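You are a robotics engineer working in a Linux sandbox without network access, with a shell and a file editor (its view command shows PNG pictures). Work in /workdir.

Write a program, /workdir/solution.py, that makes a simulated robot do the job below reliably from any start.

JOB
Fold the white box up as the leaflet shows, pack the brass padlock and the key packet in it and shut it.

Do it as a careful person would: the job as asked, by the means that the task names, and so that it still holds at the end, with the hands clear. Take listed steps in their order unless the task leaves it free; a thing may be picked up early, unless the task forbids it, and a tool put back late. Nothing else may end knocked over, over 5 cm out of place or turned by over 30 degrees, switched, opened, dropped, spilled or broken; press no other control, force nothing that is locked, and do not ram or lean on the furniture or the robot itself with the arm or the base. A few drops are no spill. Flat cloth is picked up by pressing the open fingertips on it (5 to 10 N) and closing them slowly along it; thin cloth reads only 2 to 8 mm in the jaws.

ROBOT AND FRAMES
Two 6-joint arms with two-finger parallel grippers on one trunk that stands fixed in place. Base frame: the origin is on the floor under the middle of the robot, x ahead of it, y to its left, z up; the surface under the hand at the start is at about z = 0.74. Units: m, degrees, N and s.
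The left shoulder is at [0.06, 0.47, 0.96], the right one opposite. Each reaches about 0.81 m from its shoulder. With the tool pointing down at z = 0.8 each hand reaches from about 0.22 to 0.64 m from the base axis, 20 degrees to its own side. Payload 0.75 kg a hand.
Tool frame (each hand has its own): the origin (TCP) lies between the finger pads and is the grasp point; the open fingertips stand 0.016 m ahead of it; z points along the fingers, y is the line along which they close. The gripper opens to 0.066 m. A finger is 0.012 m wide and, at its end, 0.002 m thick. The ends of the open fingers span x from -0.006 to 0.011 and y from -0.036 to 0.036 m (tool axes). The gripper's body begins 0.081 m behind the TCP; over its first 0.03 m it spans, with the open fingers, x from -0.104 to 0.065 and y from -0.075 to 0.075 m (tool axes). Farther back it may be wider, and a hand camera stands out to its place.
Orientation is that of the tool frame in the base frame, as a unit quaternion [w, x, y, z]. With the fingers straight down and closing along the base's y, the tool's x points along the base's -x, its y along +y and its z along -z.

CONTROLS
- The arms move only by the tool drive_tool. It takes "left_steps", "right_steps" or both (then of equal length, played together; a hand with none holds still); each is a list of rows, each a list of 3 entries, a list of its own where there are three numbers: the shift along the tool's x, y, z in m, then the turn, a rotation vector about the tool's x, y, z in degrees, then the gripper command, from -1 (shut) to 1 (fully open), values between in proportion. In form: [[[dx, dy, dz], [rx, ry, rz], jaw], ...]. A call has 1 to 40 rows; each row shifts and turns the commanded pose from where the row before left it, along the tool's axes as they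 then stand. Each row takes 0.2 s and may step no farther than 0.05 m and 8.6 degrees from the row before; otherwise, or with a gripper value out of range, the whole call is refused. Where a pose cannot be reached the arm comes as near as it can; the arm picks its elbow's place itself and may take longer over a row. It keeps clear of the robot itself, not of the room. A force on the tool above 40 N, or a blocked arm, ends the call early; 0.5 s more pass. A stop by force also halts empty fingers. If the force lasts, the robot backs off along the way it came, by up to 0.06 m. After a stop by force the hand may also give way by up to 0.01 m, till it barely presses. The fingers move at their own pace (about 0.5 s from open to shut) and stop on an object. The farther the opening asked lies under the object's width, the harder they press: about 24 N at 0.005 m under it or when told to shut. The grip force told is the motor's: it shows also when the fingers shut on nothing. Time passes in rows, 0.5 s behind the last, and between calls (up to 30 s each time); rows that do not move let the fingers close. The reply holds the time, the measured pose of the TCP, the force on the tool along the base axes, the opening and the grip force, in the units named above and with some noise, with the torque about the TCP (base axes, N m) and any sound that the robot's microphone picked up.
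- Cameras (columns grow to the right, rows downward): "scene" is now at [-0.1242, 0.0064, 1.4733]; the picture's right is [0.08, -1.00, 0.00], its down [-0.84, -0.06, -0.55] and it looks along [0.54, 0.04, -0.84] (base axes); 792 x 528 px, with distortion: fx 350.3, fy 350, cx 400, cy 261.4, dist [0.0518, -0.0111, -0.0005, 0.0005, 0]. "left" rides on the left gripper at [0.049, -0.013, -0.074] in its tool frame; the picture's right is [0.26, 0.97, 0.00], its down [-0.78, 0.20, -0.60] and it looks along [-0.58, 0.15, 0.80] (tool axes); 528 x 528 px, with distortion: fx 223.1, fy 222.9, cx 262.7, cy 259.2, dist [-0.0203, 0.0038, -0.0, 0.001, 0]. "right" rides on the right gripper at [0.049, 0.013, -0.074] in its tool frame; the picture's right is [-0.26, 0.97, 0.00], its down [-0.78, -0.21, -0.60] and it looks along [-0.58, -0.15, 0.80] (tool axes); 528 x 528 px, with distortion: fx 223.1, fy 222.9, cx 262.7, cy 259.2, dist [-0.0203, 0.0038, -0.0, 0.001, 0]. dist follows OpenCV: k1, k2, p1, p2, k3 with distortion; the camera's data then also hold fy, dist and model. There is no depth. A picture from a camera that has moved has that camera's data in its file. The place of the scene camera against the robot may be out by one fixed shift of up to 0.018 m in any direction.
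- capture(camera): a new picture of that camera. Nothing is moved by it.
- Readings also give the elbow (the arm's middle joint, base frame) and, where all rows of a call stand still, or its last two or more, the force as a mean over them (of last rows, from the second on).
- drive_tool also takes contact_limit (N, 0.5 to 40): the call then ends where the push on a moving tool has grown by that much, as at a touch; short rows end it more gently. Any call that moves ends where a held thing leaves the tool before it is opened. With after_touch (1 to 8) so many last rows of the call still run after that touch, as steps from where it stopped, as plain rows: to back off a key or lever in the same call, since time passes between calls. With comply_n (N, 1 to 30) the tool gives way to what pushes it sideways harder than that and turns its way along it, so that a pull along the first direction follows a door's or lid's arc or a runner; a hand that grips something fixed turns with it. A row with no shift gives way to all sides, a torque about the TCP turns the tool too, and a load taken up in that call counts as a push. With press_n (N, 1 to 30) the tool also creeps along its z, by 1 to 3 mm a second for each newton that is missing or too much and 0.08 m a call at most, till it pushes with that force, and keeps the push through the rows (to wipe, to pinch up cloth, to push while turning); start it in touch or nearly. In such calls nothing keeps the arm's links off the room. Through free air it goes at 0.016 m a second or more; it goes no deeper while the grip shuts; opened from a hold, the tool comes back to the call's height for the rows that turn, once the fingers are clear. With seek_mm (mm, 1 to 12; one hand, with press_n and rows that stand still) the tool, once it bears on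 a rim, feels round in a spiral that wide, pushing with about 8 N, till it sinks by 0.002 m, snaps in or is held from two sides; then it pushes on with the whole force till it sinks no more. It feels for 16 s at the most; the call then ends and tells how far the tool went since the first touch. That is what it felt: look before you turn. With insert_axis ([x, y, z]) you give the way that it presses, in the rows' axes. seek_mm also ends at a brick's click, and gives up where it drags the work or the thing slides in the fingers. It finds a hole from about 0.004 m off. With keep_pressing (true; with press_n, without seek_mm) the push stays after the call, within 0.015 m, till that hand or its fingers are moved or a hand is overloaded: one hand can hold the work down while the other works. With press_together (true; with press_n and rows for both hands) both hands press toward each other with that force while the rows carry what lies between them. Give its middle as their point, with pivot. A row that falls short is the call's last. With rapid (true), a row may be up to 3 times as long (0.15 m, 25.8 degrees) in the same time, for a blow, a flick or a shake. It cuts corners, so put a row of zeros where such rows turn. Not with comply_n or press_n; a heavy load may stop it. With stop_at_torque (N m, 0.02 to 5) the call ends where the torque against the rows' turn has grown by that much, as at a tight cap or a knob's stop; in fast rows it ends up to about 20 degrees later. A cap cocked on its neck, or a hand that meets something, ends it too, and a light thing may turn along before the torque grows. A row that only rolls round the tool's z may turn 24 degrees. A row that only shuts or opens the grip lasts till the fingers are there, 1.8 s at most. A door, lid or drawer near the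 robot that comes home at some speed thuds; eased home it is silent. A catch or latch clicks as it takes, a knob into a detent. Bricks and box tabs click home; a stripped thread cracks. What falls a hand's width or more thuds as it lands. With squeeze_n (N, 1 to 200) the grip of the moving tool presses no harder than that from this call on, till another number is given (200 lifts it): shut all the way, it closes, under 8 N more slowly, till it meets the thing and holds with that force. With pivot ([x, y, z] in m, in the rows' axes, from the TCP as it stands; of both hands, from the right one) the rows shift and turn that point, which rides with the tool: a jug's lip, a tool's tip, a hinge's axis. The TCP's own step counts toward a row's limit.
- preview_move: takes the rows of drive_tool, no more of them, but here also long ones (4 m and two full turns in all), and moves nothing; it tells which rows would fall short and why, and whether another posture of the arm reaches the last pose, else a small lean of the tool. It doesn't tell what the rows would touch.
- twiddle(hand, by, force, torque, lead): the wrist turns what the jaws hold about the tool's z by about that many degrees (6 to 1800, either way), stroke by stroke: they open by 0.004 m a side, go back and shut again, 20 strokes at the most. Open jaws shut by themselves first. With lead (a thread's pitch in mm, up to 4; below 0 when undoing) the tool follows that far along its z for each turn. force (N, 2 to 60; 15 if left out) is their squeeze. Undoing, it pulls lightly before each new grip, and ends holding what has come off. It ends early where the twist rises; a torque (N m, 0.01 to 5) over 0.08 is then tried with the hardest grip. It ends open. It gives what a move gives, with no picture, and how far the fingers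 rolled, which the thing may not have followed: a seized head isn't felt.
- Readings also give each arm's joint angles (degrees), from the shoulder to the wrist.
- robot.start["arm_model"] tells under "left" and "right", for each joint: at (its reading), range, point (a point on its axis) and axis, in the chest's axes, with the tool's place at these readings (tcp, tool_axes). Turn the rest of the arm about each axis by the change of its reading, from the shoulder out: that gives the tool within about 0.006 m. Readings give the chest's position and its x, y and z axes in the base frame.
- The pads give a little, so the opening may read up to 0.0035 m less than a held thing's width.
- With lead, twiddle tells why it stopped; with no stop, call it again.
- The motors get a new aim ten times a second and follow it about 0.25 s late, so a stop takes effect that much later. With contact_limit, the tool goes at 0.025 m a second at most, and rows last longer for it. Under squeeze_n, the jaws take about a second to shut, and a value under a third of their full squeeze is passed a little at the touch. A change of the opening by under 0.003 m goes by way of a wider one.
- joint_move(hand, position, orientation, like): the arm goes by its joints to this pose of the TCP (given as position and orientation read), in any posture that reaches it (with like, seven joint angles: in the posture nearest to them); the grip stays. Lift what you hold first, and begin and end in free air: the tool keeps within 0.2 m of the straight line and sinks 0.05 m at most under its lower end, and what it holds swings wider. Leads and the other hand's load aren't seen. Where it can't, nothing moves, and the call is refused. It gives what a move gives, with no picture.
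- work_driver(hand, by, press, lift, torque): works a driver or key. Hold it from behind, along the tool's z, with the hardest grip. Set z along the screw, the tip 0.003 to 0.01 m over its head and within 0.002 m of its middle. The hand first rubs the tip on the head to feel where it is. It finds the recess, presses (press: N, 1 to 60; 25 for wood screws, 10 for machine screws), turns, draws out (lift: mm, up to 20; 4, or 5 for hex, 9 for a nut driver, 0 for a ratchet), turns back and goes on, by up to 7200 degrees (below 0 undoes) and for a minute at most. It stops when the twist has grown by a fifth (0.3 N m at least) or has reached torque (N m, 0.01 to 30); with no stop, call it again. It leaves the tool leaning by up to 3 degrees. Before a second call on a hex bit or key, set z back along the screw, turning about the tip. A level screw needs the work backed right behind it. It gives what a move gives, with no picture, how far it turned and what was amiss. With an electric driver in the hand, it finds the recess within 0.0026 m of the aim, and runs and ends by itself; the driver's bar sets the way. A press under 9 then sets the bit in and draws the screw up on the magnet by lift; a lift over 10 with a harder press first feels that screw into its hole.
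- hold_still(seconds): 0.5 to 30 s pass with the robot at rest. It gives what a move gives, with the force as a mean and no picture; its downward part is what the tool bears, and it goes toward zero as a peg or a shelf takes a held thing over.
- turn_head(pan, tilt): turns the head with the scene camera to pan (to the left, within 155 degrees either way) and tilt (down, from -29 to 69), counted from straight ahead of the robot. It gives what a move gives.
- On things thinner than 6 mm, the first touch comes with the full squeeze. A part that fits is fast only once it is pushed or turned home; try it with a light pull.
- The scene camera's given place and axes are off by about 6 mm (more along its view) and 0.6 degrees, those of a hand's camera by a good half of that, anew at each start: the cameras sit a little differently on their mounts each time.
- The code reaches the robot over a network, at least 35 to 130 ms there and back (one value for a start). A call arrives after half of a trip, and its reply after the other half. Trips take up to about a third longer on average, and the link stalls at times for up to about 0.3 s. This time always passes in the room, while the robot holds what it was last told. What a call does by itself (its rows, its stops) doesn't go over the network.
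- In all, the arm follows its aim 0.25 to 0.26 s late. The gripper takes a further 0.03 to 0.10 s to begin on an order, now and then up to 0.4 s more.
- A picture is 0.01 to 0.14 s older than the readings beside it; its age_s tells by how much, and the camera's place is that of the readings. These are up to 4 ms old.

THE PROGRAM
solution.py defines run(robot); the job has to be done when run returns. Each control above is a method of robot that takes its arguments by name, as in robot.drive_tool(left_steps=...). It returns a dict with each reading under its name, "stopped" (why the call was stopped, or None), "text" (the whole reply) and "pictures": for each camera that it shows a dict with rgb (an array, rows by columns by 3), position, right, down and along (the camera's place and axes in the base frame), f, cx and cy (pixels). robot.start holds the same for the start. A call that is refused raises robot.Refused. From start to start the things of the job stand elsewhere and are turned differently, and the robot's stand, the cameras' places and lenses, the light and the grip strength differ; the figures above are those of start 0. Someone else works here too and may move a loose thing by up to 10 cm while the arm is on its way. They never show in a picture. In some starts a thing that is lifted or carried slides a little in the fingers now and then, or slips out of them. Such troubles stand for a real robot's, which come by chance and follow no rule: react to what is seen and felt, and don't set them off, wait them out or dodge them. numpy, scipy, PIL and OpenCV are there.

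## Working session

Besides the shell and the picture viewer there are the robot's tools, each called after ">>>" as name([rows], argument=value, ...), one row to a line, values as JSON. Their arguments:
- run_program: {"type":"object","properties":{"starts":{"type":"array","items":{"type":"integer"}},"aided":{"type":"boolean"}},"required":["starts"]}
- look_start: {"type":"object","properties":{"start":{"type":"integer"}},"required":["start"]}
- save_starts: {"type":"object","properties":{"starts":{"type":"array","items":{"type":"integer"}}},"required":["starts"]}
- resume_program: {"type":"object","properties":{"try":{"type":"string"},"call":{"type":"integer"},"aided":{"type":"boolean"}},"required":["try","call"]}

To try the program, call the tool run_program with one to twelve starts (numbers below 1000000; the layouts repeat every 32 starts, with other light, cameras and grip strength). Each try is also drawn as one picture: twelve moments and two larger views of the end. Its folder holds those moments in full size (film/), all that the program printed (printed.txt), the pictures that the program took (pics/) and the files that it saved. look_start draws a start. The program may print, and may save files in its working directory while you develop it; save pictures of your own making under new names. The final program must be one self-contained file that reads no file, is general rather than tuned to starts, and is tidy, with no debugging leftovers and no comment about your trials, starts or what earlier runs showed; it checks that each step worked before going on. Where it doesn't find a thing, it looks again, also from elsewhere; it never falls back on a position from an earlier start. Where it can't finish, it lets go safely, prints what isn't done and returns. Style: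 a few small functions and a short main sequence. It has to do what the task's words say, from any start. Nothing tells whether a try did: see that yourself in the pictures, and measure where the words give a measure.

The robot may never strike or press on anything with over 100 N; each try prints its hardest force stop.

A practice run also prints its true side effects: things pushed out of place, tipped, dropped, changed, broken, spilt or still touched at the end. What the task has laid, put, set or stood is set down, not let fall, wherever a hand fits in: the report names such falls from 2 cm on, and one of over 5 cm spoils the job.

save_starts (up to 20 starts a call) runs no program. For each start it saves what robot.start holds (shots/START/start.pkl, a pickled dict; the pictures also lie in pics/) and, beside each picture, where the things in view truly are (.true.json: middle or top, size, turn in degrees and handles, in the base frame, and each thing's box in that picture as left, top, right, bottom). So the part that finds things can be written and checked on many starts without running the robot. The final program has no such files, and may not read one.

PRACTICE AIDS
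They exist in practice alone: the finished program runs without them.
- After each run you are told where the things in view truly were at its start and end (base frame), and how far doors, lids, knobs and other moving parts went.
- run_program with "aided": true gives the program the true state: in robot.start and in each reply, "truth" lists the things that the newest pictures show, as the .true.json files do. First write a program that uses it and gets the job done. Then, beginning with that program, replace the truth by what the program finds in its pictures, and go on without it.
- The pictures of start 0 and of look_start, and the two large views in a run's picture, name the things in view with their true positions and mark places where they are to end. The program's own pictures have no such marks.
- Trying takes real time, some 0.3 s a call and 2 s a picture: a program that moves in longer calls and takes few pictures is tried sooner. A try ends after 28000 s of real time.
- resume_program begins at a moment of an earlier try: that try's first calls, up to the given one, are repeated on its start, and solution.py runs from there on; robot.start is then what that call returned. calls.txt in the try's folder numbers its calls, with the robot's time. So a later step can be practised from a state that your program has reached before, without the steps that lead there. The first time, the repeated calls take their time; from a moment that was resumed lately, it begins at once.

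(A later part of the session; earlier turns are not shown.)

```bash
cd /workdir && sed -n 1,280p dev/ops.py
```

```text
# ---------------------------------------------------------------- moving about

def easiest(arm, options, way=lambda option: option, rims=None, others=None, upright=0.3):
    """The option whose way (a list of poses) strains the arm least and, where that is little, leans and turns least."""
    def cost(option):
        poses = way(option)
        return (max(strain(arm, poses[::max(1, len(poses) // 4)] + poses[-1:], rims, others), 0.5)
                + upright * np.arccos(min(1, -poses[0].R[2, 2])) + np.linalg.norm(turn_between(arm.pose.R, poses[0].R)) / 3000)
    best = min(options, key=cost)
    PLAN.append('%s%.2f' % (arm.name[0], strain(arm, way(best), rims, others)) + ('' if strain.parts.max() < 0.9 else str(strain.parts.round(1))))  #dbg
    return best


def turning_place(arm, pose):
    """The pose taken toward the hand's own side, as far as its last joint lets it."""
    by = arm.outward * np.clip(0.14 - pose.tip @ arm.outward, 0, 0.1) + X * (np.clip(pose.tip[0], 0.33, 0.41) - pose.tip[0])
    way = (pose.shifted(by * share) for share in np.linspace(0, 1, 11))
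    return [pose, *itertools.takewhile(lambda each: abs(arm.joints(each)[5]) < 166, way)][-1]


def travel(*moves, clear=0.1):
    """Take each (arm, pose) there through free air. A hand that has to turn does so on its own side."""
    plans = {}
    for arm, goal in moves:
        arm.load = np.zeros(3)
        here, there = (pose.shifted(Z * max(0, TABLE + clear - pose.tip[2]), push=(0, 0, 0)) for pose in (arm.pose, goal))
        turns = np.linalg.norm(turn_between(here.R, there.R)) > 30
        away, back = (turning_place(arm, pose) if turns else pose for pose in (here, there))
        plans[arm] = arm.line([here, away], step=0.035) + arm.swing(back) + arm.line([there], step=0.035)
    drive(plans)
    for arm, _ in moves:
        if arm.adrift or np.linalg.norm(arm.measured().tip - arm.pose.tip) > 0.006:
            log('  rehome', arm.adrift, state(arm))  #dbg
            arm.home(arm.pose)
    if any(np.linalg.norm(arm.pose.tip - goal.tip) > 0.001 for arm, goal in moves):
        drive({arm: arm.line([goal], step=0.025) for arm, goal in moves})


def regain(arms):
    """After a stop: set down what is held, take the hands out of the work, the one that pins it last, and fix where they are told to be."""
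    for arm in arms:
        if arm.grip > 10 and arm.opening > 0.025:
            with contextlib.suppress(Trouble):
                drive({arm: arm.plain([Z * (TABLE + 0.005 - arm.measured().tip[2]) / 10] * 10, 0)}, contact_limit=15)
    for arm in sorted(arms, key=lambda arm: -arm.opening):
        for _ in range(3):
            with contextlib.suppress(Trouble):
                drive({arm: arm.back_off()}, squeeze_n=200)
                break
    for arm in arms:
        with contextlib.suppress(Trouble):
            arm.read(arm.robot.hold_still(seconds=0.5))
            arm.home(arm.measured().but(push=(0, 0, 0), bite=0))


def leaning(lean, toward, jaws):
    """Tool axes with the fingers down, the hand leaning toward a bearing, and the jaws closing along another."""
    return rot(rot(Z, toward) @ Y, lean) @ frame(-Z, rot(Z, jaws) @ X)


def from_shoulder(arm, place, leans):
    """Tool axes for a hand that leans toward its shoulder, or a little aside of it."""
    to = SHOULDER[arm.name] - place
    return [leaning(lean, toward, toward + jaws) for lean in leans
            for toward in atand(to[1], to[0]) + np.array([-40, -20, 0, 20, 40]) for jaws in (0, 90, 180, 270)]


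def drag(arms, box, goal, force):
    """Press the fingertips on the middle of the blank and draw it toward the goal. It follows most of the way."""
    by = goal.centre - box.centre
    by *= min(1.2, 0.12 / np.linalg.norm(by))
    place = box(0, 50, 3) - by * 0.15
    arm = arms[int(place[1] + by[1] / 2 < 0)]
    here, there = easiest(arm, ([Pose(place + by * t, R, 0.03) for t in (0, 1)] for R in from_shoulder(arm, place, (15, 30, 45))), rims=box.rims())
    travel((arm, here.shifted(Z * 0.012)), (arm.other, aside(arm.other)))
    arm.go(here, here.but(push=-force * Z), there.but(push=force * (0.35 * unit(by) - Z)), there, there.shifted(Z * 0.02), step=0.01)


def wall_grip(box, side, along, flip, lean):
    """A pose with the open jaws round a standing side."""
    out = box.x * side
    return Pose(box(87 * side, along, 28), rot(out, lean) @ frame(-Z, out * flip), 0.046)


def gripped(pose):
    return pose.but(gap=CARD, bite=0.01)


def slide(arms, box, goal):
    """Take a standing side and slide the box to the goal."""
    ways = [[wall_grip(b, side, along, flip, lean) for b in (box, goal)] for side in box.standing()
            for along in (-30, 0, 30) for flip in (1, -1) for lean in range(-40, 41, 10)]
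    rims = np.vstack([box.rims(), goal.rims()])
    arm, (here, there) = min(((arm, easiest(arm, ways, rims=rims)) for arm in arms), key=lambda pair: strain(*pair, rims))
    travel((arm, here), (arm.other, aside(arm.other)))
    arm.go(*[gripped(here)] * 3, gripped(there), step=0.012, turn=3, squeeze_n=200)
    arm.go(there, there, there.shifted(Z * 0.06))


def aside(arm):
    """The hand as it stands, but out of the other's way."""
    return arm.pose.shifted(arm.outward * max(0, 0.27 - arm.pose.tip @ arm.outward))


# ---------------------------------------------------------------- folding

def pinning(arm, places, rims, way):
    """A pose with the shut fingertips on one of these places, clear of the other hand's way."""
    return easiest(arm, (Pose(place, R) for place in places for R in from_shoulder(arm, place, (25, 35, 45))),
                   lambda pose: [pose.but(push=(-8, 0, -22))], rims, way[::3] + way[-1:], 0.1)


def hold_down(arm, pin, start):
    """One hand pins the card while the other comes to its start."""
    travel((arm, pin.shifted(Z * 0.012)), (arm.other, start))
    arm.go(pin, pin.but(push=-18 * Z), step=0.006)


@contextlib.contextmanager
def held_flat(arm, box, pin, start):
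    """The same for a flap that has to lie on the table. A raised lid is pressed flat, which tips the tray, and is let up again after."""
    if not box.raised():
        hold_down(arm, pin, start)
        yield
        return
    arc, waiting = [pin.but(tip=box.swung(pin.tip, a)) for a in np.linspace(0, box.lid_slope() + 12, 6)], arm.other.pose
    travel((arm, arc[-1]))
    arm.go(*arc[::-1], pin.but(push=-18 * Z), step=0.01)
    show('flat', arm)  #dbg
    travel((arm.other, start))
    yield
    travel((arm.other, waiting))
    arm.go(*arc, step=0.01)


def braced(arm, poses, step=0.01, most=22):
    """One hand goes through these poses while the other, which pins the card, leans against its push."""
    plans = {arm: [], arm.other: []}
    down = min(most, 28 - np.linalg.norm(arm.other.force) - arm.other.pose.push[2])
    for pose in poses:
        plans[arm] += arm.line([pose], step)
        pin = arm.other.pose.but(push=[*pose.push[:2] * -0.5, -down])
        plans[arm.other] += arm.other.line([pin] * (len(plans[arm]) - len(plans[arm.other])))
    drive(plans)


class Across:
    """Poses with the jaws across a crease. Places are in mm and pushes in N, as (outward, upward) from the crease."""

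    def __init__(self, place, out, flip, lean):
        self.place, self.out, self.flip, self.plane = place, out, flip, np.column_stack([out, Z])
        self.axis, self.R = np.cross(out, Z), rot(out, lean) @ frame(-Z, -out * flip)

    def __call__(self, tip, roll=-6, push=(0, 0), gap=66):
        """The pose of the outer fingertip."""
        return Pose(self.place + self.plane @ tip * MM, rot(self.axis, roll) @ self.R, gap * MM, -self.flip, 0, self.plane @ push)

    def inner(self, tip, roll=-42, push=(0, 0), gap=0):
        """The pose of the inner fingertip."""
        return self(tip, roll, push, gap).but(finger=self.flip)

    def moved(self, by):
        other = copy.copy(self)
        other.place = self.place + by
        return other

    def tip(self, arm):
        return (arm.measured().tip - self.place) @ self.plane / MM

    def nudge(self, length, force):
        """Down on the table beside a flap, and against its edge."""
        return [self((length + 10, 14)), self((length + 10, -1.5)), self((length + 9, -1.5), push=(0, -4)),
                self((length, -1.5), push=(-4, -4)), self((length, -1.5), push=(-force, -4))]

    def sweep(self, lengths, width, angles, force=7):
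        """The finger's pad lifts a flap by its edge, slips under it and takes it over with its tip.

        Of a double crease the outer one gives way while the pad overhangs, and the inner one after that."""
        poses = []
        for a in angles:
            roll = np.interp(a, (32, 46, 76, 86), (-6, 12, 12, -10)) if len(lengths) > 1 else -6
            slipped, link = np.interp(a, (35, 80), (0, 11)), np.interp(a, (0, 32, 82, 180), (0, 16, 16, 114))
            edge = sum(lengths[:-1]) * heading(link) + lengths[-1] * heading(a) + 1.5 * heading(a - 90)
            bending = width * np.interp(a / len(lengths), (0, 13, 150), (0, 0.95, 1.2)) / (sum(lengths) - slipped)
            push = bending * heading(a + 90) - np.interp(a, (45, 80), (force, 1)) * heading(a)
            poses.append(self(edge - slipped * heading(max(a, 90 + roll)), roll, push))
        return poses


def acrosses(places, out, leans=range(-40, 41, 10)):
    return [Across(place, out, flip, lean) for place in places for flip in (1, -1) for lean in leans]


def beside(at, pin):
    """The same way across a crease, nearly in line with the pin."""
    return at.moved(at.axis * 0.85 * ((pin - at.place) @ at.axis))


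def start_flap(arm, at, lengths, width, first):
    """A slow stroke, aimed at the pin, leaves a flat flap's edge a little off the table, so that the next gets a sure hold."""
    length = sum(lengths)
    for force in (13, 15, 16):
        aimed = beside(at, arm.other.pose.tip)
        braced(arm, aimed.nudge(length, force))
        BRIEF.append('F%.0f' % np.linalg.norm(arm.force))  #dbg
        off = at.out * np.clip(aimed.tip(arm)[0] + 1 - length, -8, 5) * MM
        at, aimed = at.moved(off), aimed.moved(off)
        braced(arm, aimed.sweep(lengths, width, np.arange(2, first + 0.1, len(lengths)), force))
        BRIEF.append('off %.0f 1st(%.0f %s)' % (off @ at.out / MM, np.linalg.norm(aimed.tip(arm)) - length, moved()))  #dbg
        braced(arm, aimed.sweep(lengths, width, [first], 2) + aimed.nudge(length, 0)[:1] + at.nudge(length, width / 18)
               + at.sweep(lengths, width, np.linspace(6, first + 6, 6), width / 18))
        BRIEF.append('2nd(%.0f %s)' % (np.linalg.norm(at.tip(arm)) - length, moved()))  #dbg
        if np.linalg.norm(at.tip(arm)) > length - 9:
            return at
        braced(arm, at.sweep(lengths, width, [first], 0))
    raise Trouble('a flap would not lift')


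def fold_over(arm, at, lengths, width, angles, extra, seconds):
    """Sweep a flap through these angles, press it down with so much extra force, hold it, and ease it back."""
    poses, top = at.sweep(lengths, width, angles), angles[-1]
    braced(arm, poses)
    BRIEF.append('%s %s' % (moved(), at.tip(arm).round()))  #dbg
    for push in np.arange(5, extra + 1, 3):
        if np.linalg.norm(arm.force) < 32 and atand(*at.tip(arm)[::-1]) < top + 2:
            arm.go(poses[-1].but(push=poses[-1].push - Z * push))
    for _ in range(2 * (top > 150)):
        arm.stiffen()
        arm.go(poses[-1])
    arm.robot.hold_still(seconds=seconds)
    arm.load = np.zeros(3)
    BRIEF.append('held %s %s F%s' % (moved(), at.tip(arm).round(), arm.force.round()))  #dbg
    back = [pose.but(push=(0, 0, 0)) for pose in at.sweep(lengths, width, top * np.array([0.92, 0.8, 0.7, 0.58]))]
    braced(arm, back + [back[-1].shifted(at.out * 0.015 + Z * 0.02)], 0.02)


def crease(arm, box, bend, places, out, lengths, width, top, pins, extra=0, seconds=4):
    """While the other hand pins the blank, fold a flap from its present bend up to the top one, from where it springs back."""
    def way(at):
        down = at.nudge(sum(lengths), 0)[:2]
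        return beside(at, pins[0]).nudge(sum(lengths), 0)[:2] + down + at.sweep(lengths, width, np.linspace(20, top, 5))
    first, rims = 12 + 13 * len(lengths), box.tipped().rims()
    at = easiest(arm, acrosses(places, out), way, rims, [Pose(pins[0], leaning(40, 90 * arm.other.outward[1], 0))])
    pin = pinning(arm.other, pins, rims, way(at) + [way(at)[-1].shifted(-out * 0.03)])
    with held_flat(arm.other, box, pin, way(at)[0 if bend < 12 else 2]):
        if bend < 12:
            at = start_flap(arm, at, lengths, width, first)
        fold_over(arm, at, lengths, width, np.arange(top, first + 9 if bend < 12 else min(bend, 22) - 12, -8)[::-1], extra, seconds)


def raise_side(arms, box, side):
    """The right hand does this, unless the side's edge points well to the left."""
    arm = arms[int(box.x[1] * side < 0.25)]
    own = np.sign(box.y @ arm.outward)
    crease(arm, box, box.bends['side', side], [box(86.5 * side, y * own, 1.5) for y in (35, 50)], box.x * side, [53], 137, 148,
           [box(-20 * side, -y * own, 3) for y in (15, 25)], 23, 10)


def crease_wing(arm, box, side):
    crease(arm, box, box.bends['wing', side], [box(82 * side, 224, 1.5)], box.x * side, [44.6], 119, 160,
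           [box(-25 * side, y, 3) for y in (178, 184)])


def ease_flap(arm, box):
    crease(arm, box, box.bends['flap'], [box(0, 257.5, 1.5)], box.y, [44.1], 155, 54, [box(0, y, 3) for y in (140, 155)], 0, 1)


def fold_ear(arm, box, side, end):
    """While the other hand holds the side, one finger takes its ear round, and the jaws pinch it."""
    def way(flip, lean):
        R = rot(box.x, -lean * end) @ frame(-Z, -box.x * side * flip)
        return [Pose(box((86.5 - u) * side, (68.3 + v) * end, 36), R, g * MM, flip) for u, v, g in (
            (-36 - 20 * splayed, 30, 0), (-8, 36, 0), (14, 36, 24), (32, 22, 52), (38, 0, 52), (36, -18, 52), (25 + gap / 2, -32, 52), (gap - 1.5, -32, gap))]
    gap, splayed = 17.5 if box.bends['ear', side, end] < 70 else 15, box.bends['ear', side, end] < -28
    grips = [wall_grip(box, side, -12 * end, flip, lean * end * side) for flip in (1, -1) for lean in (25, 30, 35, 40)]
    poses = easiest(arm, (way(flip, lean) for flip in (1, -1) for lean in (20, 25, 30, 35)), others=grips[2:3])
    grip = easiest(arm.other, grips, lambda grip: [grip], others=poses)
    travel((arm.other, grip), (arm, poses[0]))
```

```bash
cd /workdir && sed -n 281,545p dev/ops.py
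```

```text
    arm.other.go(*[gripped(grip)] * 3, squeeze_n=200)
    arm.go(*poses[1:-1], step=0.012)
    arm.go(poses[-1])
    arm.robot.hold_still(seconds=3)
    show('pinched', arm)  #dbg
    arm.go(*poses[-2:-6:-1], step=0.015)
    arm.other.go(grip, grip)


def sliding(arm, poses):
    """A braced move in which card slides between the jaws, so that it goes on where it is taken for a lost hold."""
    for way in (poses, poses[-1:], poses[-1:]):
        with contextlib.suppress(Slipped):
            return braced(arm, way, 0.01, 16)


def rolling(at, bend):
    """From this bend on, a finger stands the front wall up and lays the inner wall over the ears, between the jaws."""
    if bend < 20:
        poses = [at.inner((128, 14)), at.inner((122, 3)), at.inner((104, 3), push=(-3, 0))]
        poses += [at.inner(far * heading(a), -42, 1.8 * heading(a + 90) - pull * heading(a), gap) for a, far, pull, gap in (
            (15, 102, 3, 0), (30, 98, 2, 0), (50, 94, 1, 0), (70, 91, 0, 0), (88, 89, 0, 20), (106, 88, 0, 44))]
        poses += [at.inner((0, 53) + far * heading(a), roll, 4 * heading(a + 90), gap) for a, far, roll, gap in ((135, 40, -38, 56), (152, 43, -30, 52))]
    elif bend <= 80:
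        poses = [at(far * heading(bend - 14), -45) for far in (80, 42)]
        poses += [at(44 * heading(a), -45, 4 * heading(a + 90)) for a in np.linspace(bend, 88, 4)] + [at((1.5, 45), -32, (-5, -2), 56)]
    else:
        return [at((u, z), 0, gap=gap) for u, z, gap in ((8, 70, 50), (8, 50, 50), (4, 32, 45))]
    return poses + [at((1.5, z), roll, push, gap) for z, roll, push, gap in ((44, -22, (-5, -2), 47), (42, -11, (-4, -3), 43), (39, -3, (-3, -4), 43))]


def tucking(at):
    """The inner fingertip follows the inner wall's end down as the jaws shut; higher up, the pad would catch that edge."""
    return [at((1.5, z), 0, (-3, -push), gap).about(0).but(bite=bite * MM) for z, gap, push, bite in (
        (28, 43, 6, 0), (19, 38, 7, 0), (11, 33, 7, 0), (11, 33, 7, 0), (11, 33, 7, 0), (11, 22, 4, 4), (11, 10, 2, 10))]


def retucking(at, z):
    """Where the tabs jam on the floor, the jaws take the inner wall lower down and the hand helps them with a pull."""
    return [at((1.5, z), 0, push, gap).about(0).but(bite=bite * MM) for push, gap, bite in (
        *[((0, 0), 30, 0)] * 3, ((3, 1), 20, 6), *[((7, 3), 10, 10)] * 4, *[((0, 0), 10, 10)] * 2)]


def on_wall(box):
    """Poses in which the shut fingertips lie across the front wall's top, at its near end."""
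    near = -np.sign(box.x[0])
    return [Pose(box(60 * near, -60, 57), rot(box.x, -back) @ rot(box.y, lean * near) @ frame(-Z, box.x * flip))
            for lean in (25, 30, 35) for back in (5, 15, 25) for flip in (1, -1)]


def seat_tabs(arm, box):
    """The jaws, which squeeze the inner wall against the ears, slide it down while the other hand presses its top: the tabs go home."""
    tight, other = arm.pose.but(push=(0, 0, 0)), arm.other
    box = box.moved([*box.y[:2] * ((arm.measured().tip - box(0, -68)) @ box.y) / MM, 0])
    top = easiest(other, on_wall(box), lambda pose: [pose.but(push=-24 * Z)], others=[tight], upright=0.1)
    travel((other, top.shifted(Z * 0.015)))
    other.go(top, top.but(push=-3 * Z), step=0.006)
    pushes = np.repeat([8, 15, 20, 24], 4)
    with contextlib.suppress(Slipped):
        drive({arm: arm.line([tight.shifted(-Z * 0.003, push=-push * Z) for push in pushes]),
               other: other.line([top.but(push=-push * Z) for push in pushes])})
    show('slid', arm, ['F', 'T', 'I']); show('', other, ['F', 'T', 'I'])  #dbg
    free = tight.but(gap=0.024, bite=0)
    drive({arm: arm.line([tight] * 2 + [free] * 8), other: other.line([top.but(push=-22 * Z)] * 10)})
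    show('pressed', other, ['F', 'T', 'I'])  #dbg
    drive({arm: arm.line([free.shifted(Z * 0.06 + X * 0.025)]), other: other.line([top.but(push=-5 * Z)])})
    other.go(top, top.shifted(Z * 0.03 - X * 0.01))


def roll_front(arm, box):
    """Stand the front wall up and lock it, from wherever it has got to, while the other hand pins the floor."""
    bend, pins = box.bends['front'], [box(0, y, 3) for y in (35, 50)]
    at = easiest(arm, acrosses([box(15 * np.sign(box.x[0]), -71.6, 1.5)], -box.y, (-10, 0, 10)), lambda at: rolling(at, bend) + tucking(at),
                 others=on_wall(box)[-1:])
    poses = rolling(at, bend) + tucking(at)
    if bend < 20:
        crease(arm, box, 0, [box(0, -124.7, 1.5)], -box.y, [6.8, 51.1], 170, 64, pins, 0, 0.5)
        travel((arm, poses[0]))
    else:
        hold_down(arm.other, pinning(arm.other, pins, box.rims(), poses), poses[0])
    show('creased', arm)  #dbg
    braced(arm, poses[:max(1, len(poses) - 11)], 0.01, 16)
    show('over', arm)  #dbg
    for way in (poses[-11:] + poses[-1:] * 4, retucking(at, 8), retucking(at, 6)):
        sliding(arm, way)
        show('tight', arm, ['F', 'T', 'I'])  #dbg
        if arm.opening < 0.012:
            return seat_tabs(arm, box)
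    raise Trouble('the inner wall did not go down')


def on_flap(at, crease, slope, along=23, off=1.5, push=(0, 0)):
    """A pose with the open jaws round the lid's flap, which stands at this slope."""
    return at(crease + along * heading(slope) + off * heading(slope - 90), max(slope, 48) - 90, push, 30)


def taking(at, box):
    """Where the flap's crease is, and the poses in which the jaws come in along the flap and shut on it."""
    back, lid, flap = np.cumsum([box.bends[name] for name in ('back', 'lid', 'flap')])
    end = 52.8 * heading(back) + 133.1 * heading(lid)
    hold = on_flap(at, end, max(flap, 48))
    return end, [on_flap(at, end, flap, 58, 16), on_flap(at, end, flap, 28, 8), hold] + [gripped(hold)] * 3


def leaving(at, crease, slope):
    return [on_flap(at, crease, slope, along, 12) for along in (23, 23, 70)]


def raising(at, box):
    """The jaws take the lid by its flap and swing it up, so taut that the back wall's crease is the one to give. Then they ease it back."""
    swing = [on_flap(at, 185.9 * heading(a), max(a + 5, 48), push=heading(a + 90) + 5 * heading(a)) for a in np.linspace(box.lid_slope() + 3, 80, 9)]
    eased = [on_flap(at, 185.9 * heading(a), a + 12) for a in (66, 52, 38)]
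    return taking(at, box)[1] + [*map(gripped, swing)], [*map(gripped, eased)] + leaving(at, 185.9 * heading(38), 55)


def raise_lid(arm, box):
    """While the other hand pins the floor, stand the back wall up with the lid."""
    at = easiest(arm, acrosses([box(0, 71.6, 1.5)], box.y, range(-30, 31, 10)), lambda at: raising(at, box)[0])
    (up, down), rims = raising(at, box), np.vstack([box.rims(), box.bent({'back': 85, 'lid': 5}).rims()])
    hold_down(arm.other, pinning(arm.other, [box(0, y, 3) for y in (0, 10)], rims, up), up[0])
    braced(arm, up[1:6], 0.01, 16)
    show('took', arm)  #dbg
    braced(arm, up[6:], 0.015, 16)
    show('up', arm)  #dbg
    arm.robot.hold_still(seconds=2)
    braced(arm, down, 0.02, 16)


def bending(at, box):
    """The jaws take the flap and turn it about its crease, which the table bears through the lid. Then they ease it back."""
    (end, take), lid = taking(at, box), box.bends['back'] + box.bends['lid']
    over, back = ([gripped(on_flap(at, end, lid + a)) for a in bends] for bends in (np.linspace(box.bends['flap'] + 10, 117, 8), (98, 80, 62)))
    return take + over, back + leaving(at, end, lid + 62)


def bend_flap(arm, box):
    at = easiest(arm, acrosses([box(0, 71.6, 1.5)], box.y, range(-30, 31, 10)), lambda at: bending(at, box)[0], box.rims())
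    over, back = bending(at, box)
    travel((arm, over[0]), (arm.other, aside(arm.other)))
    arm.go(*over[1:6], step=0.01, squeeze_n=200)
    show('took', arm)  #dbg
    arm.go(*over[6:], over[-1])
    show('bent', arm)  #dbg
    arm.go(*back)


def right_tray(arm, box):
    """The shut fingers come down across the front wall of a tray that has stayed tipped."""
    def way(at):
        return [at.inner(152.7 * heading(20.3 + a) - (158, 5)) for a in np.linspace(box.bends['floor'] + 8, 4, 5)]
    poses = easiest(arm, map(way, acrosses([box(0, -71.6, 1.5)], -box.y, range(-30, 31, 10))))
    travel((arm, poses[0]), clear=0.15)
    arm.go(*poses, poses[-1].shifted(Z * 0.03), step=0.008)


def lifting(at, start):
    """The shut fingers come in under the lid's end, which stands at this angle, and take it up with the back wall."""
    poses = [at.inner(186 * heading(start) + (u, -14)) for u in (50, 0)]
    poses += [at.inner(186 * heading(a) - (4, 14), push=heading(a + 90)) for a in np.linspace(start + 3, 62, 6)]
    return poses + [at.inner(far * heading(a), push=1.4 * heading(a + 90)) for a, far in ((76, 158), (92, 148))]


def closing(at, box):
    """One finger brings the lid over; the other then backs the back wall while the hand rolls the lid down.

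    A lid that has been over before stands upright on a leaning back wall, and the open jaws come at both from behind."""
    if box.lid_slope() < 60:
        poses = lifting(at, box.lid_slope() - 8) + [at.inner((0, 52.8) + far * heading(a), -42, 190 / far * heading(a + 90), gap)
                                                    for a, far, gap in ((110, 75, 20), (127, 60, 55), (138, 55, 66), (146, 54, 66))]
    else:
        poses = [at((u, z), -46, (-push, 0), 64) for u, z, push in ((115, 32, 0), (80, 32, 1), (40, 34, 3), (15, 37, 4), (2, 39, 4))]
    return poses + [at((1.5, 37), roll, push, 64) for roll, push in ((-41, (-2, -2)), (-35, (-4, -8)), (-28, (-4, -11)), (-23, (-2, -5)))]


def pushing(at):
    """The shut fingers hold the front wall down, come in over it against the flap, and follow that down.

    The flap's edge hardly slides on them, so they take it near their tips."""
    return [at.inner((-5, 66), -52), at.inner((-5, 54), -52), at.inner((-5, 54), -52, (0, -16)), at.inner((45, 66), -52)] + [
        at.inner((u, z), -26, (-push, 0)) for u, z, push in ((45, 85, 0), (12, 85, 3), (0, 85, 4), (-11, 84, 4), (-12, 61, 4))]


def shut_lid(arm, box):
    """One hand brings the lid over and backs the box, while the other pushes the flap in behind the front wall."""
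    front = arm.other
    *over, backed, lower, tucked, down = easiest(arm, (closing(at, box) for at in acrosses([box(0, 71.6, 1.5)], box.y, (-20, -10, 0, 10))))
    above, touch, hold, clear, *push = easiest(front, map(pushing, acrosses([box(0, -71.6, 1.5)], -box.y, (-20, -10, 0, 10, 20))), others=[backed, down])
    travel((arm, over[0]), (front, above))
    front.go(touch, hold, step=0.006)
    arm.go(*over[1:], step=0.015, turn=3)
    show('over', arm)  #dbg
    arm.go(backed, turn=3)
    show('backed', arm)  #dbg
    front.go(touch, above, clear, *push[:2], step=0.01)
    drive({arm: arm.line([backed.but(push=backed.push - 2 * box.y)]), front: front.line(push[2:-1], 0.005)})
    show('pushed', front)  #dbg
    drive({arm: arm.line([lower, tucked, tucked], turn=2), front: front.line(push[-1:], 0.0035)})
    for _ in range(3):
        show('tucked', arm)  #dbg
        if arm.measured().tip[2] - tucked.tip[2] > 0.002:
            arm.stiffen(most=8)
            arm.go(tucked, tucked)
    if arm.measured().tip[2] - tucked.tip[2] > 0.007:
        raise Trouble('the flap would not go in')
    front.go(push[-1].shifted(-box.y * 0.024, push=(0, 0, 0)), clear, step=0.008)
    show('away', arm)  #dbg
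    arm.load = np.zeros(3)
    arm.go(down, turn=2)
    show('down', arm)  #dbg
    press_lid(front, box, 0)
    arm.go(*(down.shifted(Z * up + box.y * out, push=(0, 0, 0)) for up, out in ((0.01, 0.008), (0.07, 0.02))))


def press_lid(arm, box, deeper):
    """The shut fingertips press the lid's end down level with the front wall, or so many mm deeper, and let the creases settle."""
    pose = easiest(arm, (at.inner((-24, 55 - deeper), -22) for at in acrosses([box(0, -71.6, 1.5)], -box.y, (-10, 0, 10))), lambda pose: [pose])
    travel((arm, pose.shifted(Z * 0.035)))
    arm.go(pose, *[pose.but(push=-2 * Z)] * 2, step=0.006)
    arm.robot.hold_still(seconds=5)
    show('pressed', arm)  #dbg
    arm.go(pose.shifted(Z * 0.005), pose.shifted(Z * 0.06), step=0.008)


# ---------------------------------------------------------------- carrying

def grasp(place, yaw, lean, tilt):
    """A pose with the open jaws round a thing, closing along a bearing."""
    jaw = rot(Z, yaw) @ X
    return Pose(place + Z * (0.004 + 0.03 * abs(sind(tilt))), rot(np.cross(Z, jaw), tilt) @ rot(jaw, lean) @ frame(-Z, jaw), OPEN)


def plan_carry(arm, place, yaw, goal, goal_yaws, rims):
    """Where to take hold of a thing and where to let go. It is taken squarely where that is in reach."""
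    for skews, tilts in (((0,), (0,)), ((-15, 0, 15), (-10, 0, 10))):
        way = easiest(arm, ([grasp(place, yaw + flip + skew, lean, tilt), grasp(goal, goal_yaw, lean, tilt)] for skew in skews for tilt in tilts
                            for flip in (0, 180) for lean in range(-45, 46, 9) for goal_yaw in goal_yaws), rims=rims)
        if strain(arm, way, rims) < 0.9:
            break
    return way


def rake(arm, place):
    """Draw a thing that is too far for the jaws toward the shoulder, with the fingertips behind it."""
    to = (SHOULDER[arm.name] - place) * (1, 1, 0)
    bearing, pull = atand(to[1], to[0]), min(0.13, np.linalg.norm(to) - 0.57)
    here, there = easiest(arm, ([Pose(place + unit(to) * far + Z * 0.008, leaning(each, bearing, bearing + jaws), 0.024)
                                 for far, each in ((-0.034, lean), (pull, 18))] for lean in (30, 35, 40, 45, 50, 54) for jaws in (90, 270)))
    travel((arm, there.shifted(Z * 0.05)))
    arm.go(here.shifted(Z * 0.04), here, there, there.shifted(Z * 0.03 - unit(to) * 0.008), step=0.012)


def carry(arm, here, there, high):
    """Take hold of a thing, carry it so high over the table, and set it down."""
    def holding(pose):
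        return pose.but(gap=0.04, bite=0.04)
    arm.go(here, *[holding(here)] * 3, squeeze_n=200)
    log('  grip', state(arm))  #dbg
    if not 0.027 < arm.opening < 0.05:
        raise Trouble('the jaws did not get the thing')
    arm.go(*(holding(pose.shifted(Z * high)) for pose in (here, there)), holding(there))
    free = there.but(gap=arm.opening + 0.014)
    arm.go(free, free, free.shifted(Z * 0.07))
```

```bash
cd /workdir && cat dev/core.py; cat dev/bench.py
```

```text
import contextlib
import copy
import itertools

import cv2
import numpy as np
from scipy.ndimage import gaussian_filter, map_coordinates, maximum_filter1d
from scipy.optimize import least_squares
from scipy.spatial.distance import cdist
from scipy.spatial.transform import Rotation

X, Y, Z = np.eye(3)
MM = 0.001
TABLE = 0.74
OPEN = 0.066


class Trouble(Exception):
    pass


class Slipped(Trouble):
    """A move ended because the jaws lost what they had between them."""


# ---------------------------------------------------------------- geometry

def unit(v):
    return np.asarray(v, float) / np.linalg.norm(v)


def spin(vector):
    """Rotation matrix of a rotation vector in degrees."""
    return cv2.Rodrigues(np.radians(np.asarray(vector, float)))[0]


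def rot(axis, degrees):
    return spin(np.asarray(axis, float) * degrees)


def turn_between(A, B):
    return Rotation.from_matrix(A.T @ B).as_rotvec(degrees=True)


def frame(z, y):
    """Tool axes with the fingers along z, closing along y."""
    z = unit(z)
    y = unit(y - z * np.dot(y, z))
    return np.column_stack([np.cross(y, z), y, z])


def sind(a):
    return np.sin(np.radians(a))


def cosd(a):
    return np.cos(np.radians(a))


def heading(a):
    return np.array([cosd(a), sind(a)])


def atand(y, x):
    return np.degrees(np.arctan2(y, x))


# ---------------------------------------------------------------- the arms

SHOULDER = {'left': np.array([0.06, 0.47, 0.96]), 'right': np.array([0.06, -0.47, 0.96])}
JOINT_SIGN = {'left': np.array([-1, 1, 1, -1, 1, -1]), 'right': np.ones(6)}
UPPER, BEND, FORE, HAND = 0.3059, 11.15, 0.3, 0.2
LOWEST, HIGHEST = np.array([-170, -100, 5, -140, 12, -170]), np.array([170, 70, 170, 140, 124, 170])
GAIN = np.array([1.3, 5.2, 4.2, 1.0, 1.4, 0.6])     # N m per degree of lag
FLIP = np.array([[0., 0, 1], [0, 1, 0], [-1, 0, 0]])


def links(name, q):
    """Joint axes, a point on each, and the tool's pose."""
    A = rot(Z, q[0])
    elbow = SHOULDER[name] + A @ rot(Y, q[1] + BEND) @ Z * UPPER
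    F = A @ rot(Y, q[1] + q[2] - 90)
    G = F @ rot(X, q[3])
    R = G @ rot(Y, q[4]) @ rot(X, q[5]) @ FLIP
    wrist = elbow + F[:, 0] * FORE
    axes = np.array([Z, A[:, 1], A[:, 1], F[:, 0], G[:, 1], R[:, 2]])
    return axes, np.array([SHOULDER[name], SHOULDER[name], elbow, wrist, wrist, wrist]), wrist + R[:, 2] * HAND, R


def fk(name, q):
    return links(name, q)[2:]


def ik(name, p, R):
    w = p - R[:, 2] * HAND - SHOULDER[name]
    d = np.linalg.norm(w)
    if not 0.1 < d < UPPER + FORE - 0.001:
        return None
    azimuth, rise = atand(w[1], w[0]), atand(w[2], np.hypot(w[0], w[1]))
    a = np.degrees(np.arccos((UPPER ** 2 + d * d - FORE ** 2) / (2 * UPPER * d)))
    b = np.degrees(np.arccos((FORE ** 2 + d * d - UPPER ** 2) / (2 * FORE * d)))
    M = (rot(Z, azimuth) @ rot(Y, b - rise)).T @ R @ FLIP.T
    return np.array([azimuth, 90 - rise - a - BEND, a + b + BEND, atand(M[1, 0], -M[2, 0]),
                     np.degrees(np.arccos(np.clip(M[0, 0], -1, 1))), atand(M[0, 1], M[0, 2])])


def jaw_command(gap):
    return float(np.clip(gap / (OPEN / 2) - 1, -1, 1))


def fingertip(R, gap, finger):
    """The lowest corner of a fingertip (finger -1 or 1; 0 is midway), in tool axes."""
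    return np.array([3.85 * MM - 5 * MM * np.clip(R[2, 0] / 0.08, -1, 1), finger * gap / 2, 16.3 * MM])


class Pose:
    """Where a fingertip is, how the tool stands, the jaw's gap, how much farther it is told to shut, and the push."""

    def __init__(self, tip, R, gap=0.0, finger=0, bite=0.0, push=(0, 0, 0)):
        self.tip, self.R, self.gap, self.finger = np.array(tip, float), R, gap, finger
        self.bite, self.push = bite, np.array(push, float)

    def but(self, **changes):
        return Pose(**{**vars(self), **changes})

    def shifted(self, by, **changes):
        return self.but(tip=self.tip + by, **changes)

    def tcp(self):
        return self.tip - self.R @ fingertip(self.R, self.gap, self.finger)

    def about(self, finger):
        """The same pose, told by another finger."""
        return self.but(tip=self.tcp() + self.R @ fingertip(self.R, self.gap, finger), finger=finger)

    def toward(self, other, t):
        mix = {k: getattr(self, k) * (1 - t) + getattr(other, k) * t for k in ('tip', 'gap', 'bite', 'push')}
        return self.but(R=self.R @ spin(turn_between(self.R, other.R) * t), **mix)


# Balls (x, y, z, radius in tool axes) that cover the hand behind its fingers.
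BALLS = np.array([[0, 55, -98, 22], [0, -55, -98, 22], [0, 0, -105, 36], [-78, 0, -98, 28], [44, 0, -88, 25],
                  [0, 0, -150, 40], [0, 0, -200, 40], [0, 0, -45, 26]]) * MM


def balls(*poses):
    return np.vstack([np.c_[pose.tcp() + BALLS[:, :3] @ pose.R.T, BALLS[:, 3]] for pose in poses])


def strain(arm, poses, rims=None, others=None):
    """How near these poses come to the arm's limits, the table, the robot's plate, given points and the other hand's poses.

    Under 1 is within bounds."""
    joints = [ik(arm.name, pose.tcp(), pose.R) for pose in poses]
    if any(q is None for q in joints):
        return 9
    q, hand = np.array(joints), balls(*poses)
    centres, radii = hand[:, :3], hand[:, 3]
    aimed = centres + np.repeat([pose.push for pose in poses], len(BALLS), 0) * 1.5 * MM
    reach = max(np.linalg.norm(pose.tcp() - pose.R[:, 2] * HAND - SHOULDER[arm.name]) for pose in poses)
    parts = [(reach - 0.47) / 0.11, 1 - np.minimum(q - LOWEST, HIGHEST - q).min() / 25, np.ptp(q, axis=0).max() / 200,
             1 - ((centres[:, 2] - radii).min() - TABLE - 0.005) / 0.03,
             1 - (np.maximum(aimed[:, 0] - 0.175, aimed[:, 2] - 0.845) - radii).min() / 0.04]
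    parts += [1 - np.abs(q - failed).max(1).min() / 60 for failed in arm.unreached]
    body = hand[np.arange(len(hand)) % len(BALLS) < len(BALLS) - 1]
    for points in (arm.leaflet, rims):
        if points is not None:
            parts.append(1 - (cdist(body[:, :3], points) - body[:, 3:]).min() / 0.04)
    if others:
        other = balls(*others)
        parts.append(1 - ((cdist(centres, other[:, :3]) - radii[:, None] - other[:, 3]).min() - 0.01) / 0.05)
    strain.parts = np.round(parts, 2)  #dbg
    return max(parts)


class Arm:
    def __init__(self, robot, name):
        self.robot, self.name, self.outward = robot, name, Y * np.sign(SHOULDER[name][1])
        self.errors = np.zeros(15)      # joint offsets, tool turn, tool shift and base shift that the readings lack
        self.clicks, self.leaflet, self.unreached = 0, None, []
        self.read(robot.start)
        (p, R), picture = self.read_pose, robot.start['pictures'][name]
        self.mount = R.T @ (picture['position'] - p), R.T @ np.column_stack([picture[k] for k in ('right', 'down', 'along')])
        self.pose = Pose(Z, np.eye(3), min(self.opening, OPEN))
        self.take_measured()

    def true(self, q, errors=None):
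        e = self.errors if errors is None else errors
        p, R = fk(self.name, q + e[:6])
        R = R @ spin(e[6:9])
        return p + (R @ e[9:12] + e[12:]) * MM, R

    def camera(self, q, errors=None):
        p, R = self.true(q, errors)
        return p + R @ self.mount[0], R @ self.mount[1]

    def joints(self, pose):
        e = self.errors
        q = ik(self.name, pose.tcp() - (pose.R @ e[9:12] + e[12:]) * MM, pose.R @ spin(e[6:9]).T)
        if q is None:
            raise Trouble(f'a pose is out of the {self.name} arm\'s reach')
        return q - e[:6]

    def read(self, reply):
        name = self.name
        self.read_pose = np.array(reply[name + '_position']), Rotation.from_quat(np.roll(reply[name + '_orientation'], -1)).as_matrix()
        q = np.delete(reply[name + '_joint angles'], 2) * JOINT_SIGN[name]
        finer = ik(name, *self.read_pose)
        self.read_q = finer if finer is not None and np.abs(finer - q).max() < 1 else q
        self.opening, self.grip = reply[name + '_opening'], reply[name + '_finger_force']
        self.force = np.array(reply[name + '_contact_force'])
        self.clicks += reply.get('text', '').count('click')

    def measured(self):
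        p, R = self.true(self.read_q)
        return self.pose.but(tip=p + R @ fingertip(R, self.opening, self.pose.finger), R=R, gap=self.opening)

    def take_measured(self):
        """Go on from where the arm has stopped."""
        self.aim, self.q, self.sense, self.load, self.adrift = self.read_pose, self.read_q, np.zeros(6), np.zeros(3), True
        self.pose = self.measured().but(push=(0, 0, 0), gap=self.pose.gap)

    def row(self, q, pose):
        """A row that brings the joints to q, allowing for their sag, their friction and the push."""
        self.sense = np.clip(self.sense + 8 * (q - self.q), -1, 1)
        axes, points, p, R = links(self.name, q)
        tip = p + R @ fingertip(R, pose.gap, pose.finger)
        lever = np.linalg.norm(((points[3] + tip) / 2 - points[0])[:2]) - 0.345
        sag = np.array([0, -0.87 - 2.9 * lever, -0.3, 0, 0, 0])
        play = np.array([0.1, 0.67 + lever, 0.35, 0.2, 0.35, 0.3])
        aim = fk(self.name, q + sag + play * self.sense + np.cross(axes, tip - points) @ (pose.push + self.load) / GAIN)
        row = [(self.aim[1].T @ (aim[0] - self.aim[0])).tolist(), turn_between(self.aim[1], aim[1]).tolist(), jaw_command(pose.gap - pose.bite)]
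        self.aim, self.q, self.pose = aim, q, pose
        return row

    def line(self, poses, step=0.02, turn=5):
        """Rows that take the fingertip straight from pose to pose."""
        rows = []
        for goal in poses:
            start = self.pose.about(goal.finger)
            n = max(np.linalg.norm(goal.tip - start.tip) / step, np.linalg.norm(turn_between(start.R, goal.R)) / turn,
                    np.linalg.norm(goal.push - start.push) / 6, abs(goal.gap - start.gap) * abs(goal.finger) / 0.012, 1)
            n = int(np.ceil(n - 0.01))
            for pose in (start.toward(goal, (i + 1) / n) for i in range(n)):
                rows.append(self.row(self.joints(pose), pose))
        return rows

    def swing(self, goal):
        """Rows that go by the joints, through free air."""
        q0, q1 = self.q, self.joints(goal)
        for n in itertools.count(1):
            way = [q0 + (q1 - q0) * i / n for i in range(n + 1)]
            tools = [fk(self.name, q) for q in way]
            if all(np.linalg.norm(a[0] - b[0]) < 0.09 and np.linalg.norm(turn_between(a[1], b[1])) < 16
                   for a, b in zip(tools, tools[1:])):
                return [self.row(q, goal) for q in way[1:]]

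    def home(self, goal):
        """A joint move, which also fixes where the commanded pose is."""
        q = self.joints(goal)
        p, R = fk(self.name, q)
        try:
            self.read(self.robot.joint_move(hand=self.name, position=p.tolist(), orientation=np.roll(Rotation.from_matrix(R).as_quat(), 1).tolist(),
                                            like=np.insert(q * JOINT_SIGN[self.name], 2, 0).tolist()))
        except self.robot.Refused as why:
            raise Trouble(f'a joint move was refused: {why}')
        self.take_measured()
        self.aim, self.adrift = (p, R), False

    def stiffen(self, share=0.7, most=14):
        """Push harder by a share of the force that keeps the fingertip from its place."""
        axes, points, p, R = links(self.name, self.q)
        levers = np.cross(axes, self.pose.tip - points)
        self.load = self.load + share * np.linalg.solve(levers.T @ (levers / np.degrees(GAIN)[:, None]), self.pose.tip - self.measured().tip)
        self.load *= most / max(most, np.linalg.norm(self.load))

    def plain(self, steps, gap):
        """Rows of plain shifts, which need no knowledge of where the commanded pose is."""
        return [[(self.aim[1].T @ step).tolist(), [0, 0, 0], jaw_command(gap)] for step in steps]

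    def back_off(self):
        """Rows that let go and take the hand up and away, from wherever it has stopped."""
        p = self.read_pose[0]
        steps = [Z * 0.02] * int(np.clip((TABLE + 0.17 - p[2]) / 0.02, 0, 8)) + [self.outward * 0.025] * (3 if p @ self.outward < 0.15 else 0)
        return self.plain([Z * 0, Z * 0] + steps, max(self.pose.gap, self.opening + 0.02 * (self.grip > 2)))

    def go(self, *poses, step=0.02, turn=5, **options):
        return drive({self: self.line(poses, step, turn)}, **options)


def drive(plans, **options):
    """Play the rows of one or both arms."""
    n = max(map(len, plans.values()))
    plans = {arm: rows + [[[0, 0, 0], [0, 0, 0], rows[-1][2]]] * (n - len(rows)) for arm, rows in plans.items()}
    first = next(iter(plans))
    for i in range(0, n, 40):
        steps = {arm.name + '_steps': rows[i:i + 40] for arm, rows in plans.items()}
        rapid = any(np.linalg.norm(r[0]) > 0.049 or np.linalg.norm(r[1]) > 8.5 for rows in steps.values() for r in rows)
        try:
            reply = first.robot.drive_tool(**steps, **options, **({'rapid': True} if rapid else {}))
        except first.robot.Refused as why:
            reply = {**first.robot.hold_still(seconds=0.5), 'stopped': why}
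        for arm in plans:
            arm.read(reply)
        if reply['stopped'] or 'out of reach' in reply['text']:
            for arm in (first, first.other):
                arm.unreached += [arm.q] * (f'{arm.name} hand out of reach' in reply['text'])
                arm.read(reply)
                arm.take_measured()
            why = str(reply['stopped'] or 'out of reach')
            raise (Slipped if 'left the tool' in why else Trouble)('the arms were stopped: ' + why)


# ---------------------------------------------------------------- finding out where the hands truly are

ERRORS = np.array([1.5, 0.5, 0.5, 3, 3, 2, 0.4, 0.4, 0.4, 0.5, 0.5, 0.5, 20, 20, 1.5])     # how large an arm's errors may be


def survey(arm, box, room, count=10):
    """Poses, as unlike as may be, from which the hand's camera looks at the flat blank."""
    def roomy(q):
        return q[4] > 28 and abs(q[5]) < 145
    poses = []
    for y, far, lean, toward, jaws in itertools.product((-160, -50, 60, 170), (0.24, 0.32, 0.4), (15, 30, 45), range(0, 360, 45), range(0, 360, 30)):
        R = leaning(lean, toward, jaws)
        pose = Pose(box(0, y) - R @ (arm.mount[1][:, 2] * far + arm.mount[0] - Z * 0.016), R, OPEN)
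        if 0.08 < pose.tip[2] - TABLE < 0.2 and 0.3 < pose.tip[0] < room.far - 0.12 and strain(arm, [pose]) < 0.8 and roomy(arm.joints(pose)):
            poses.append(pose)
    if len(poses) < count:
        raise Trouble(f'the {arm.name} hand cannot come near the blank')
    joints = np.array([arm.joints(pose) for pose in poses]) * (2, 2, 2, 1, 1, 0.5)
    chosen = [int(np.argmax([pose.tip[2] - pose.R[2, 2] for pose in poses]))]
    while len(chosen) < count:
        chosen.append(int(cdist(joints, joints[chosen]).min(1).argmax()))
    order = chosen[:1]
    while len(order) < count:
        order.append(min(set(chosen) - set(order), key=lambda i: np.linalg.norm(joints[i] - joints[order[-1]])))
    return [poses[i] for i in order]


def find_mount(arm, views):
    """Where the camera sits on the hand, from the fingers that all its pictures show."""
    mean = views[0].moved(*arm.mount)
    mean.shade, mean.hidden = np.mean([view.shade for view in views], 0), 0 * mean.hidden
    fingers = Fingers(OPEN)
    shift = fit(lambda x: (fingers, [mean.nudged(np.r_[x, 0, 0, 0])]), (5, 5, 5), (22, 16, 12, 8, 5, 3, 3))
    return arm.mount[0] + shift * MM, arm.mount[1]


def locate(view, box, starts):
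    """The view moved to where it truly was taken from, or None."""
    for start in starts:
        x = fit(lambda x: (box, [view.nudged(x + start)]), (15, 15, 10, 4, 4, 4), (30, 20, 14, 9, 6, 4, 2, 2))
        support = view.nudged(x + start).support(box)[1]
        if len(support) > 60 and support.mean() > 0.75:
            return view.nudged(x + start)


def calibrate(arm, box, shots):
    """Fit the arm's errors to pictures of the flat blank, each with the joints' readings. Tells how many fitted."""
    def misses(errors):
        cameras = [(arm.camera(q, errors), view) for q, view in located]
        return np.concatenate([np.r_[(p - view.place) / MM, 3 * turn_between(A, view.axes)] for (p, A), view in cameras] + [errors / ERRORS])
    arm.mount = find_mount(arm, [view for _, view in shots])
    starts = [np.r_[0, 0, 0, a, b, 0] for a, b in itertools.product((0, -6, 6), repeat=2)]
    for _ in range(2):
        located = []
        for q, view in shots:
            view = locate(view.moved(*arm.camera(q)), box, starts)
            if view:
                located.append((q, view))
                arm.errors = least_squares(misses, arm.errors, loss='soft_l1').x
    NOTE.append((len(located), np.linalg.norm(misses(arm.errors)[:-15].reshape(-1, 6), axis=1).round(1)))  #dbg
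    return np.sum(np.linalg.norm(misses(arm.errors)[:-15].reshape(-1, 6), axis=1) < 4)


def parked(arm):
    return Pose([0.3, 0.48 * arm.outward[1], 0.98], frame(-Z, rot(Z, -15 * arm.outward[1]) @ Y), OPEN)


class Bench:
    """The robot, and what it has seen of the table and the box."""

    def __init__(self, robot):
        self.robot, self.arms = robot, (Arm(robot, 'left'), Arm(robot, 'right'))
        self.arms[0].other, self.arms[1].other = self.arms[::-1]

    def picture(self, camera):
        return View(self.robot.capture(camera=camera)['pictures'][camera])

    def overview(self):
        return self.picture('scene').moved(*self.head)

    def close_view(self, arm):
        return self.picture(arm.name).moved(*arm.camera(arm.read_q))

    def take_in(self, view):
        """Note the room round the flat blank, and which hand is at the blank's front and which at its lid."""
        self.room = Room(view, self.box)
        self.front_arm, self.lid_arm = self.arms if self.box.y[1] < 0 else self.arms[::-1]
        edge = self.room.left if self.front_arm.name == 'left' else -self.room.right
        self.aside = min(max(0.28, (self.box.rims() @ self.front_arm.outward).max() + 0.06), edge - 0.03)
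        for arm in self.arms:
            arm.leaflet = self.room.leaflet

    def find_flat(self):
        for pan, tilt in ((0, 55), (-20, 50), (20, 50), (0, 42)):
            self.robot.turn_head(pan=pan, tilt=tilt)
            view = self.picture('scene')
            support, self.box = find_blank(view)
            if support > 0.75:
                return view
        raise Trouble('the flat blank is not to be seen')

    def take_survey(self, arm):
        shots = []
        for pose in survey(arm, self.box, self.room):
            if self.attempt(travel, (arm, pose), clear=0.13):
                shots.append((arm.read_q, self.picture(arm.name)))
        travel((arm, parked(arm)), clear=0.13)
        return shots

    def get_ready(self):
        """Find the blank, and learn from it how far the arms' readings and the cameras are out."""
        for arm in self.arms:
            arm.home(parked(arm))
        for _ in range(3):
            self.take_in(self.find_flat())
            shots = [self.take_survey(arm) for arm in self.arms]
            view = self.picture('scene')
            if find_blank(view)[1].distance(self.box) < 0.003 and all(calibrate(arm, self.box, own) >= 6 for arm, own in zip(self.arms, shots)):
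                break
        else:
            raise Trouble('the hands could not be located by their cameras')
        shift = np.mean([arm.errors[12:14] for arm in self.arms], 0)
        for arm in self.arms:
            arm.errors[12:14] -= shift
            arm.pose = arm.measured().but(gap=OPEN)
        self.box, view = self.box.moved([*-shift, 0]), view.nudged(np.r_[-shift, 0, 0, 0, 0])
        view = view.nudged(fit(lambda x: (self.box, [view.nudged(x)]), (15, 15, 15, 0.7, 0.7, 0.7), (6, 4, 3, 2, 2)))
        self.head = view.place, view.axes
        self.take_in(view)

    def attempt(self, move, *args, **options):
        """Whether a move went through. Where it did not, the hands are taken clear."""
        try:
            move(*args, **options)
            return True
        except Trouble as why:
            log('  TROUBLE', move.__name__, str(why)[:90], where(), moved())  #dbg
            regain(self.arms)
            return False

    def park(self):
        """Take both hands out of the work and out of the picture."""
        if any(np.linalg.norm(arm.pose.tip - parked(arm).tip) > 0.01 for arm in self.arms):
            self.attempt(travel, *((arm, parked(arm)) for arm in self.arms))

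    def viewing(self, arm, box):
        """A pose from which the hand's camera looks at the box, or at its lid while that is being worked on."""
        at = box(0, 120 * (box.bends['front'] > 80 and not box.raised()))
        off = 0.31 if arm is self.lid_arm and box.raised() else 0.1
        place = np.clip(at[0] + 0.02, 0.33, min(0.44, self.room.far - 0.12)) * X + max(at @ arm.outward + off, -0.02) * arm.outward
        return Pose(place + Z * (TABLE + 0.16), leaning(30, 90 * arm.outward[1], 90 - 90 * arm.outward[1]), OPEN)

    def look(self, *guesses, loose=()):
        """See where the box is and how it is bent, going by the best of the guesses. The loose bends may be quite other than guessed."""
        guesses = guesses or [self.box]
        first = guesses[0]
        for farther in (0, 0.05, 0.15):
            self.attempt(travel, *((arm, self.viewing(arm, first).shifted(arm.outward * farther)) for arm in self.arms))
            self.views = [self.overview()] + [self.close_view(arm) for arm in self.arms]
            found = [follow(guess, self.views, loose) for guess in guesses]
            support, box = max(found, key=lambda each: each[0])
            if support < 0.72 or box.distance(first) > 0.02:
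                _, place, yaw = self.views[0].search(card(box.bends), first.centre, 0.16, first.yaw + np.arange(-45, 46, 3))
                found += [follow(Box(place, yaw, guess.bends), self.views, loose) for guess in guesses]
                support, box = max(found, key=lambda each: each[0])
            looked(self, support, box)  #dbg
            if support > 0.6:
                self.box = box
                return
            loose = list(PANELS)[1:]
        raise Trouble('the box cannot be made out')

    def look_over(self):
        """See from afar where the flat blank is."""
        self.box = find_blank(self.overview())[1]

    def bring(self, low, high, left):
        """Get the box between these distances ahead and so far to the left and, once a side stands, square to the robot."""
        force = 7
        for _ in range(12):
            box = self.box
            if box.bends['floor']:
                self.attempt(right_tray, self.front_arm, box)
                self.look(box.bent({'floor': 0}), box)
                continue
            yaw = 180 * round(box.yaw / 180) if box.standing() else box.yaw
            goal = Box((np.clip(box.centre[0], low + 0.008, high - 0.008), left), yaw, box.bends)
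            if low <= box.centre[0] <= high and abs(box.yaw - yaw) < 4 and abs(box.centre[1] - goal.centre[1]) < (0.015 if box.standing() else 0.03):
                return
            if box.standing():
                self.look(goal if self.attempt(slide, [self.front_arm] if box.raised() else self.arms, box, goal) else box)
            else:
                through = self.attempt(drag, self.arms, box, goal, force)
                self.look(box.moved([*(goal.centre - box.centre)[:2] / MM * 0.7, 0]))
                force = min(force + 2.5, 14) if through and self.box.distance(box) < 0.012 else 7
        raise Trouble('the box would not slide to its place')

    def holds(self, thing):
        """Whether the last look showed this thing in the box, where the walls may hide part of it."""
        scores = [view.search(thing, self.box.centre, 0.055, self.box.yaw + np.arange(0, 360, 15))[0] for view in self.views]
        log('  holds', thing.__name__, np.round(np.float64(scores), 2).tolist())  #dbg
        return max(scores) > 0.37

    def find(self, thing):
        """The place and the turn of a thing on the table."""
        room = self.room
        self.park()
        for spot in (None, *itertools.product((0.33, 0.45), (0.3, 0.1, -0.1, -0.3))):
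            if spot:
                arm = self.arms[spot[1] < 0]
                self.attempt(travel, (arm, parked(arm).but(tip=[*spot, 0.96])), (arm.other, parked(arm.other)), clear=0.2)
            view = self.close_view(arm) if spot else self.overview()
            _, place, yaw = view.search(thing, (room.near + 0.22, (room.left + room.right) / 2),
                                        np.array([0.26, (room.left - room.right) / 2 + 0.03]), range(0, 360, 10))
            score, place, yaw = view.search(thing, place, 0.03, yaw + np.r_[-12:13:4])
            found(thing, score, place, yaw)  #dbg
            if score > FOUND:
                return place, yaw
        raise Trouble(f'the {thing.__name__} is not to be seen')
```

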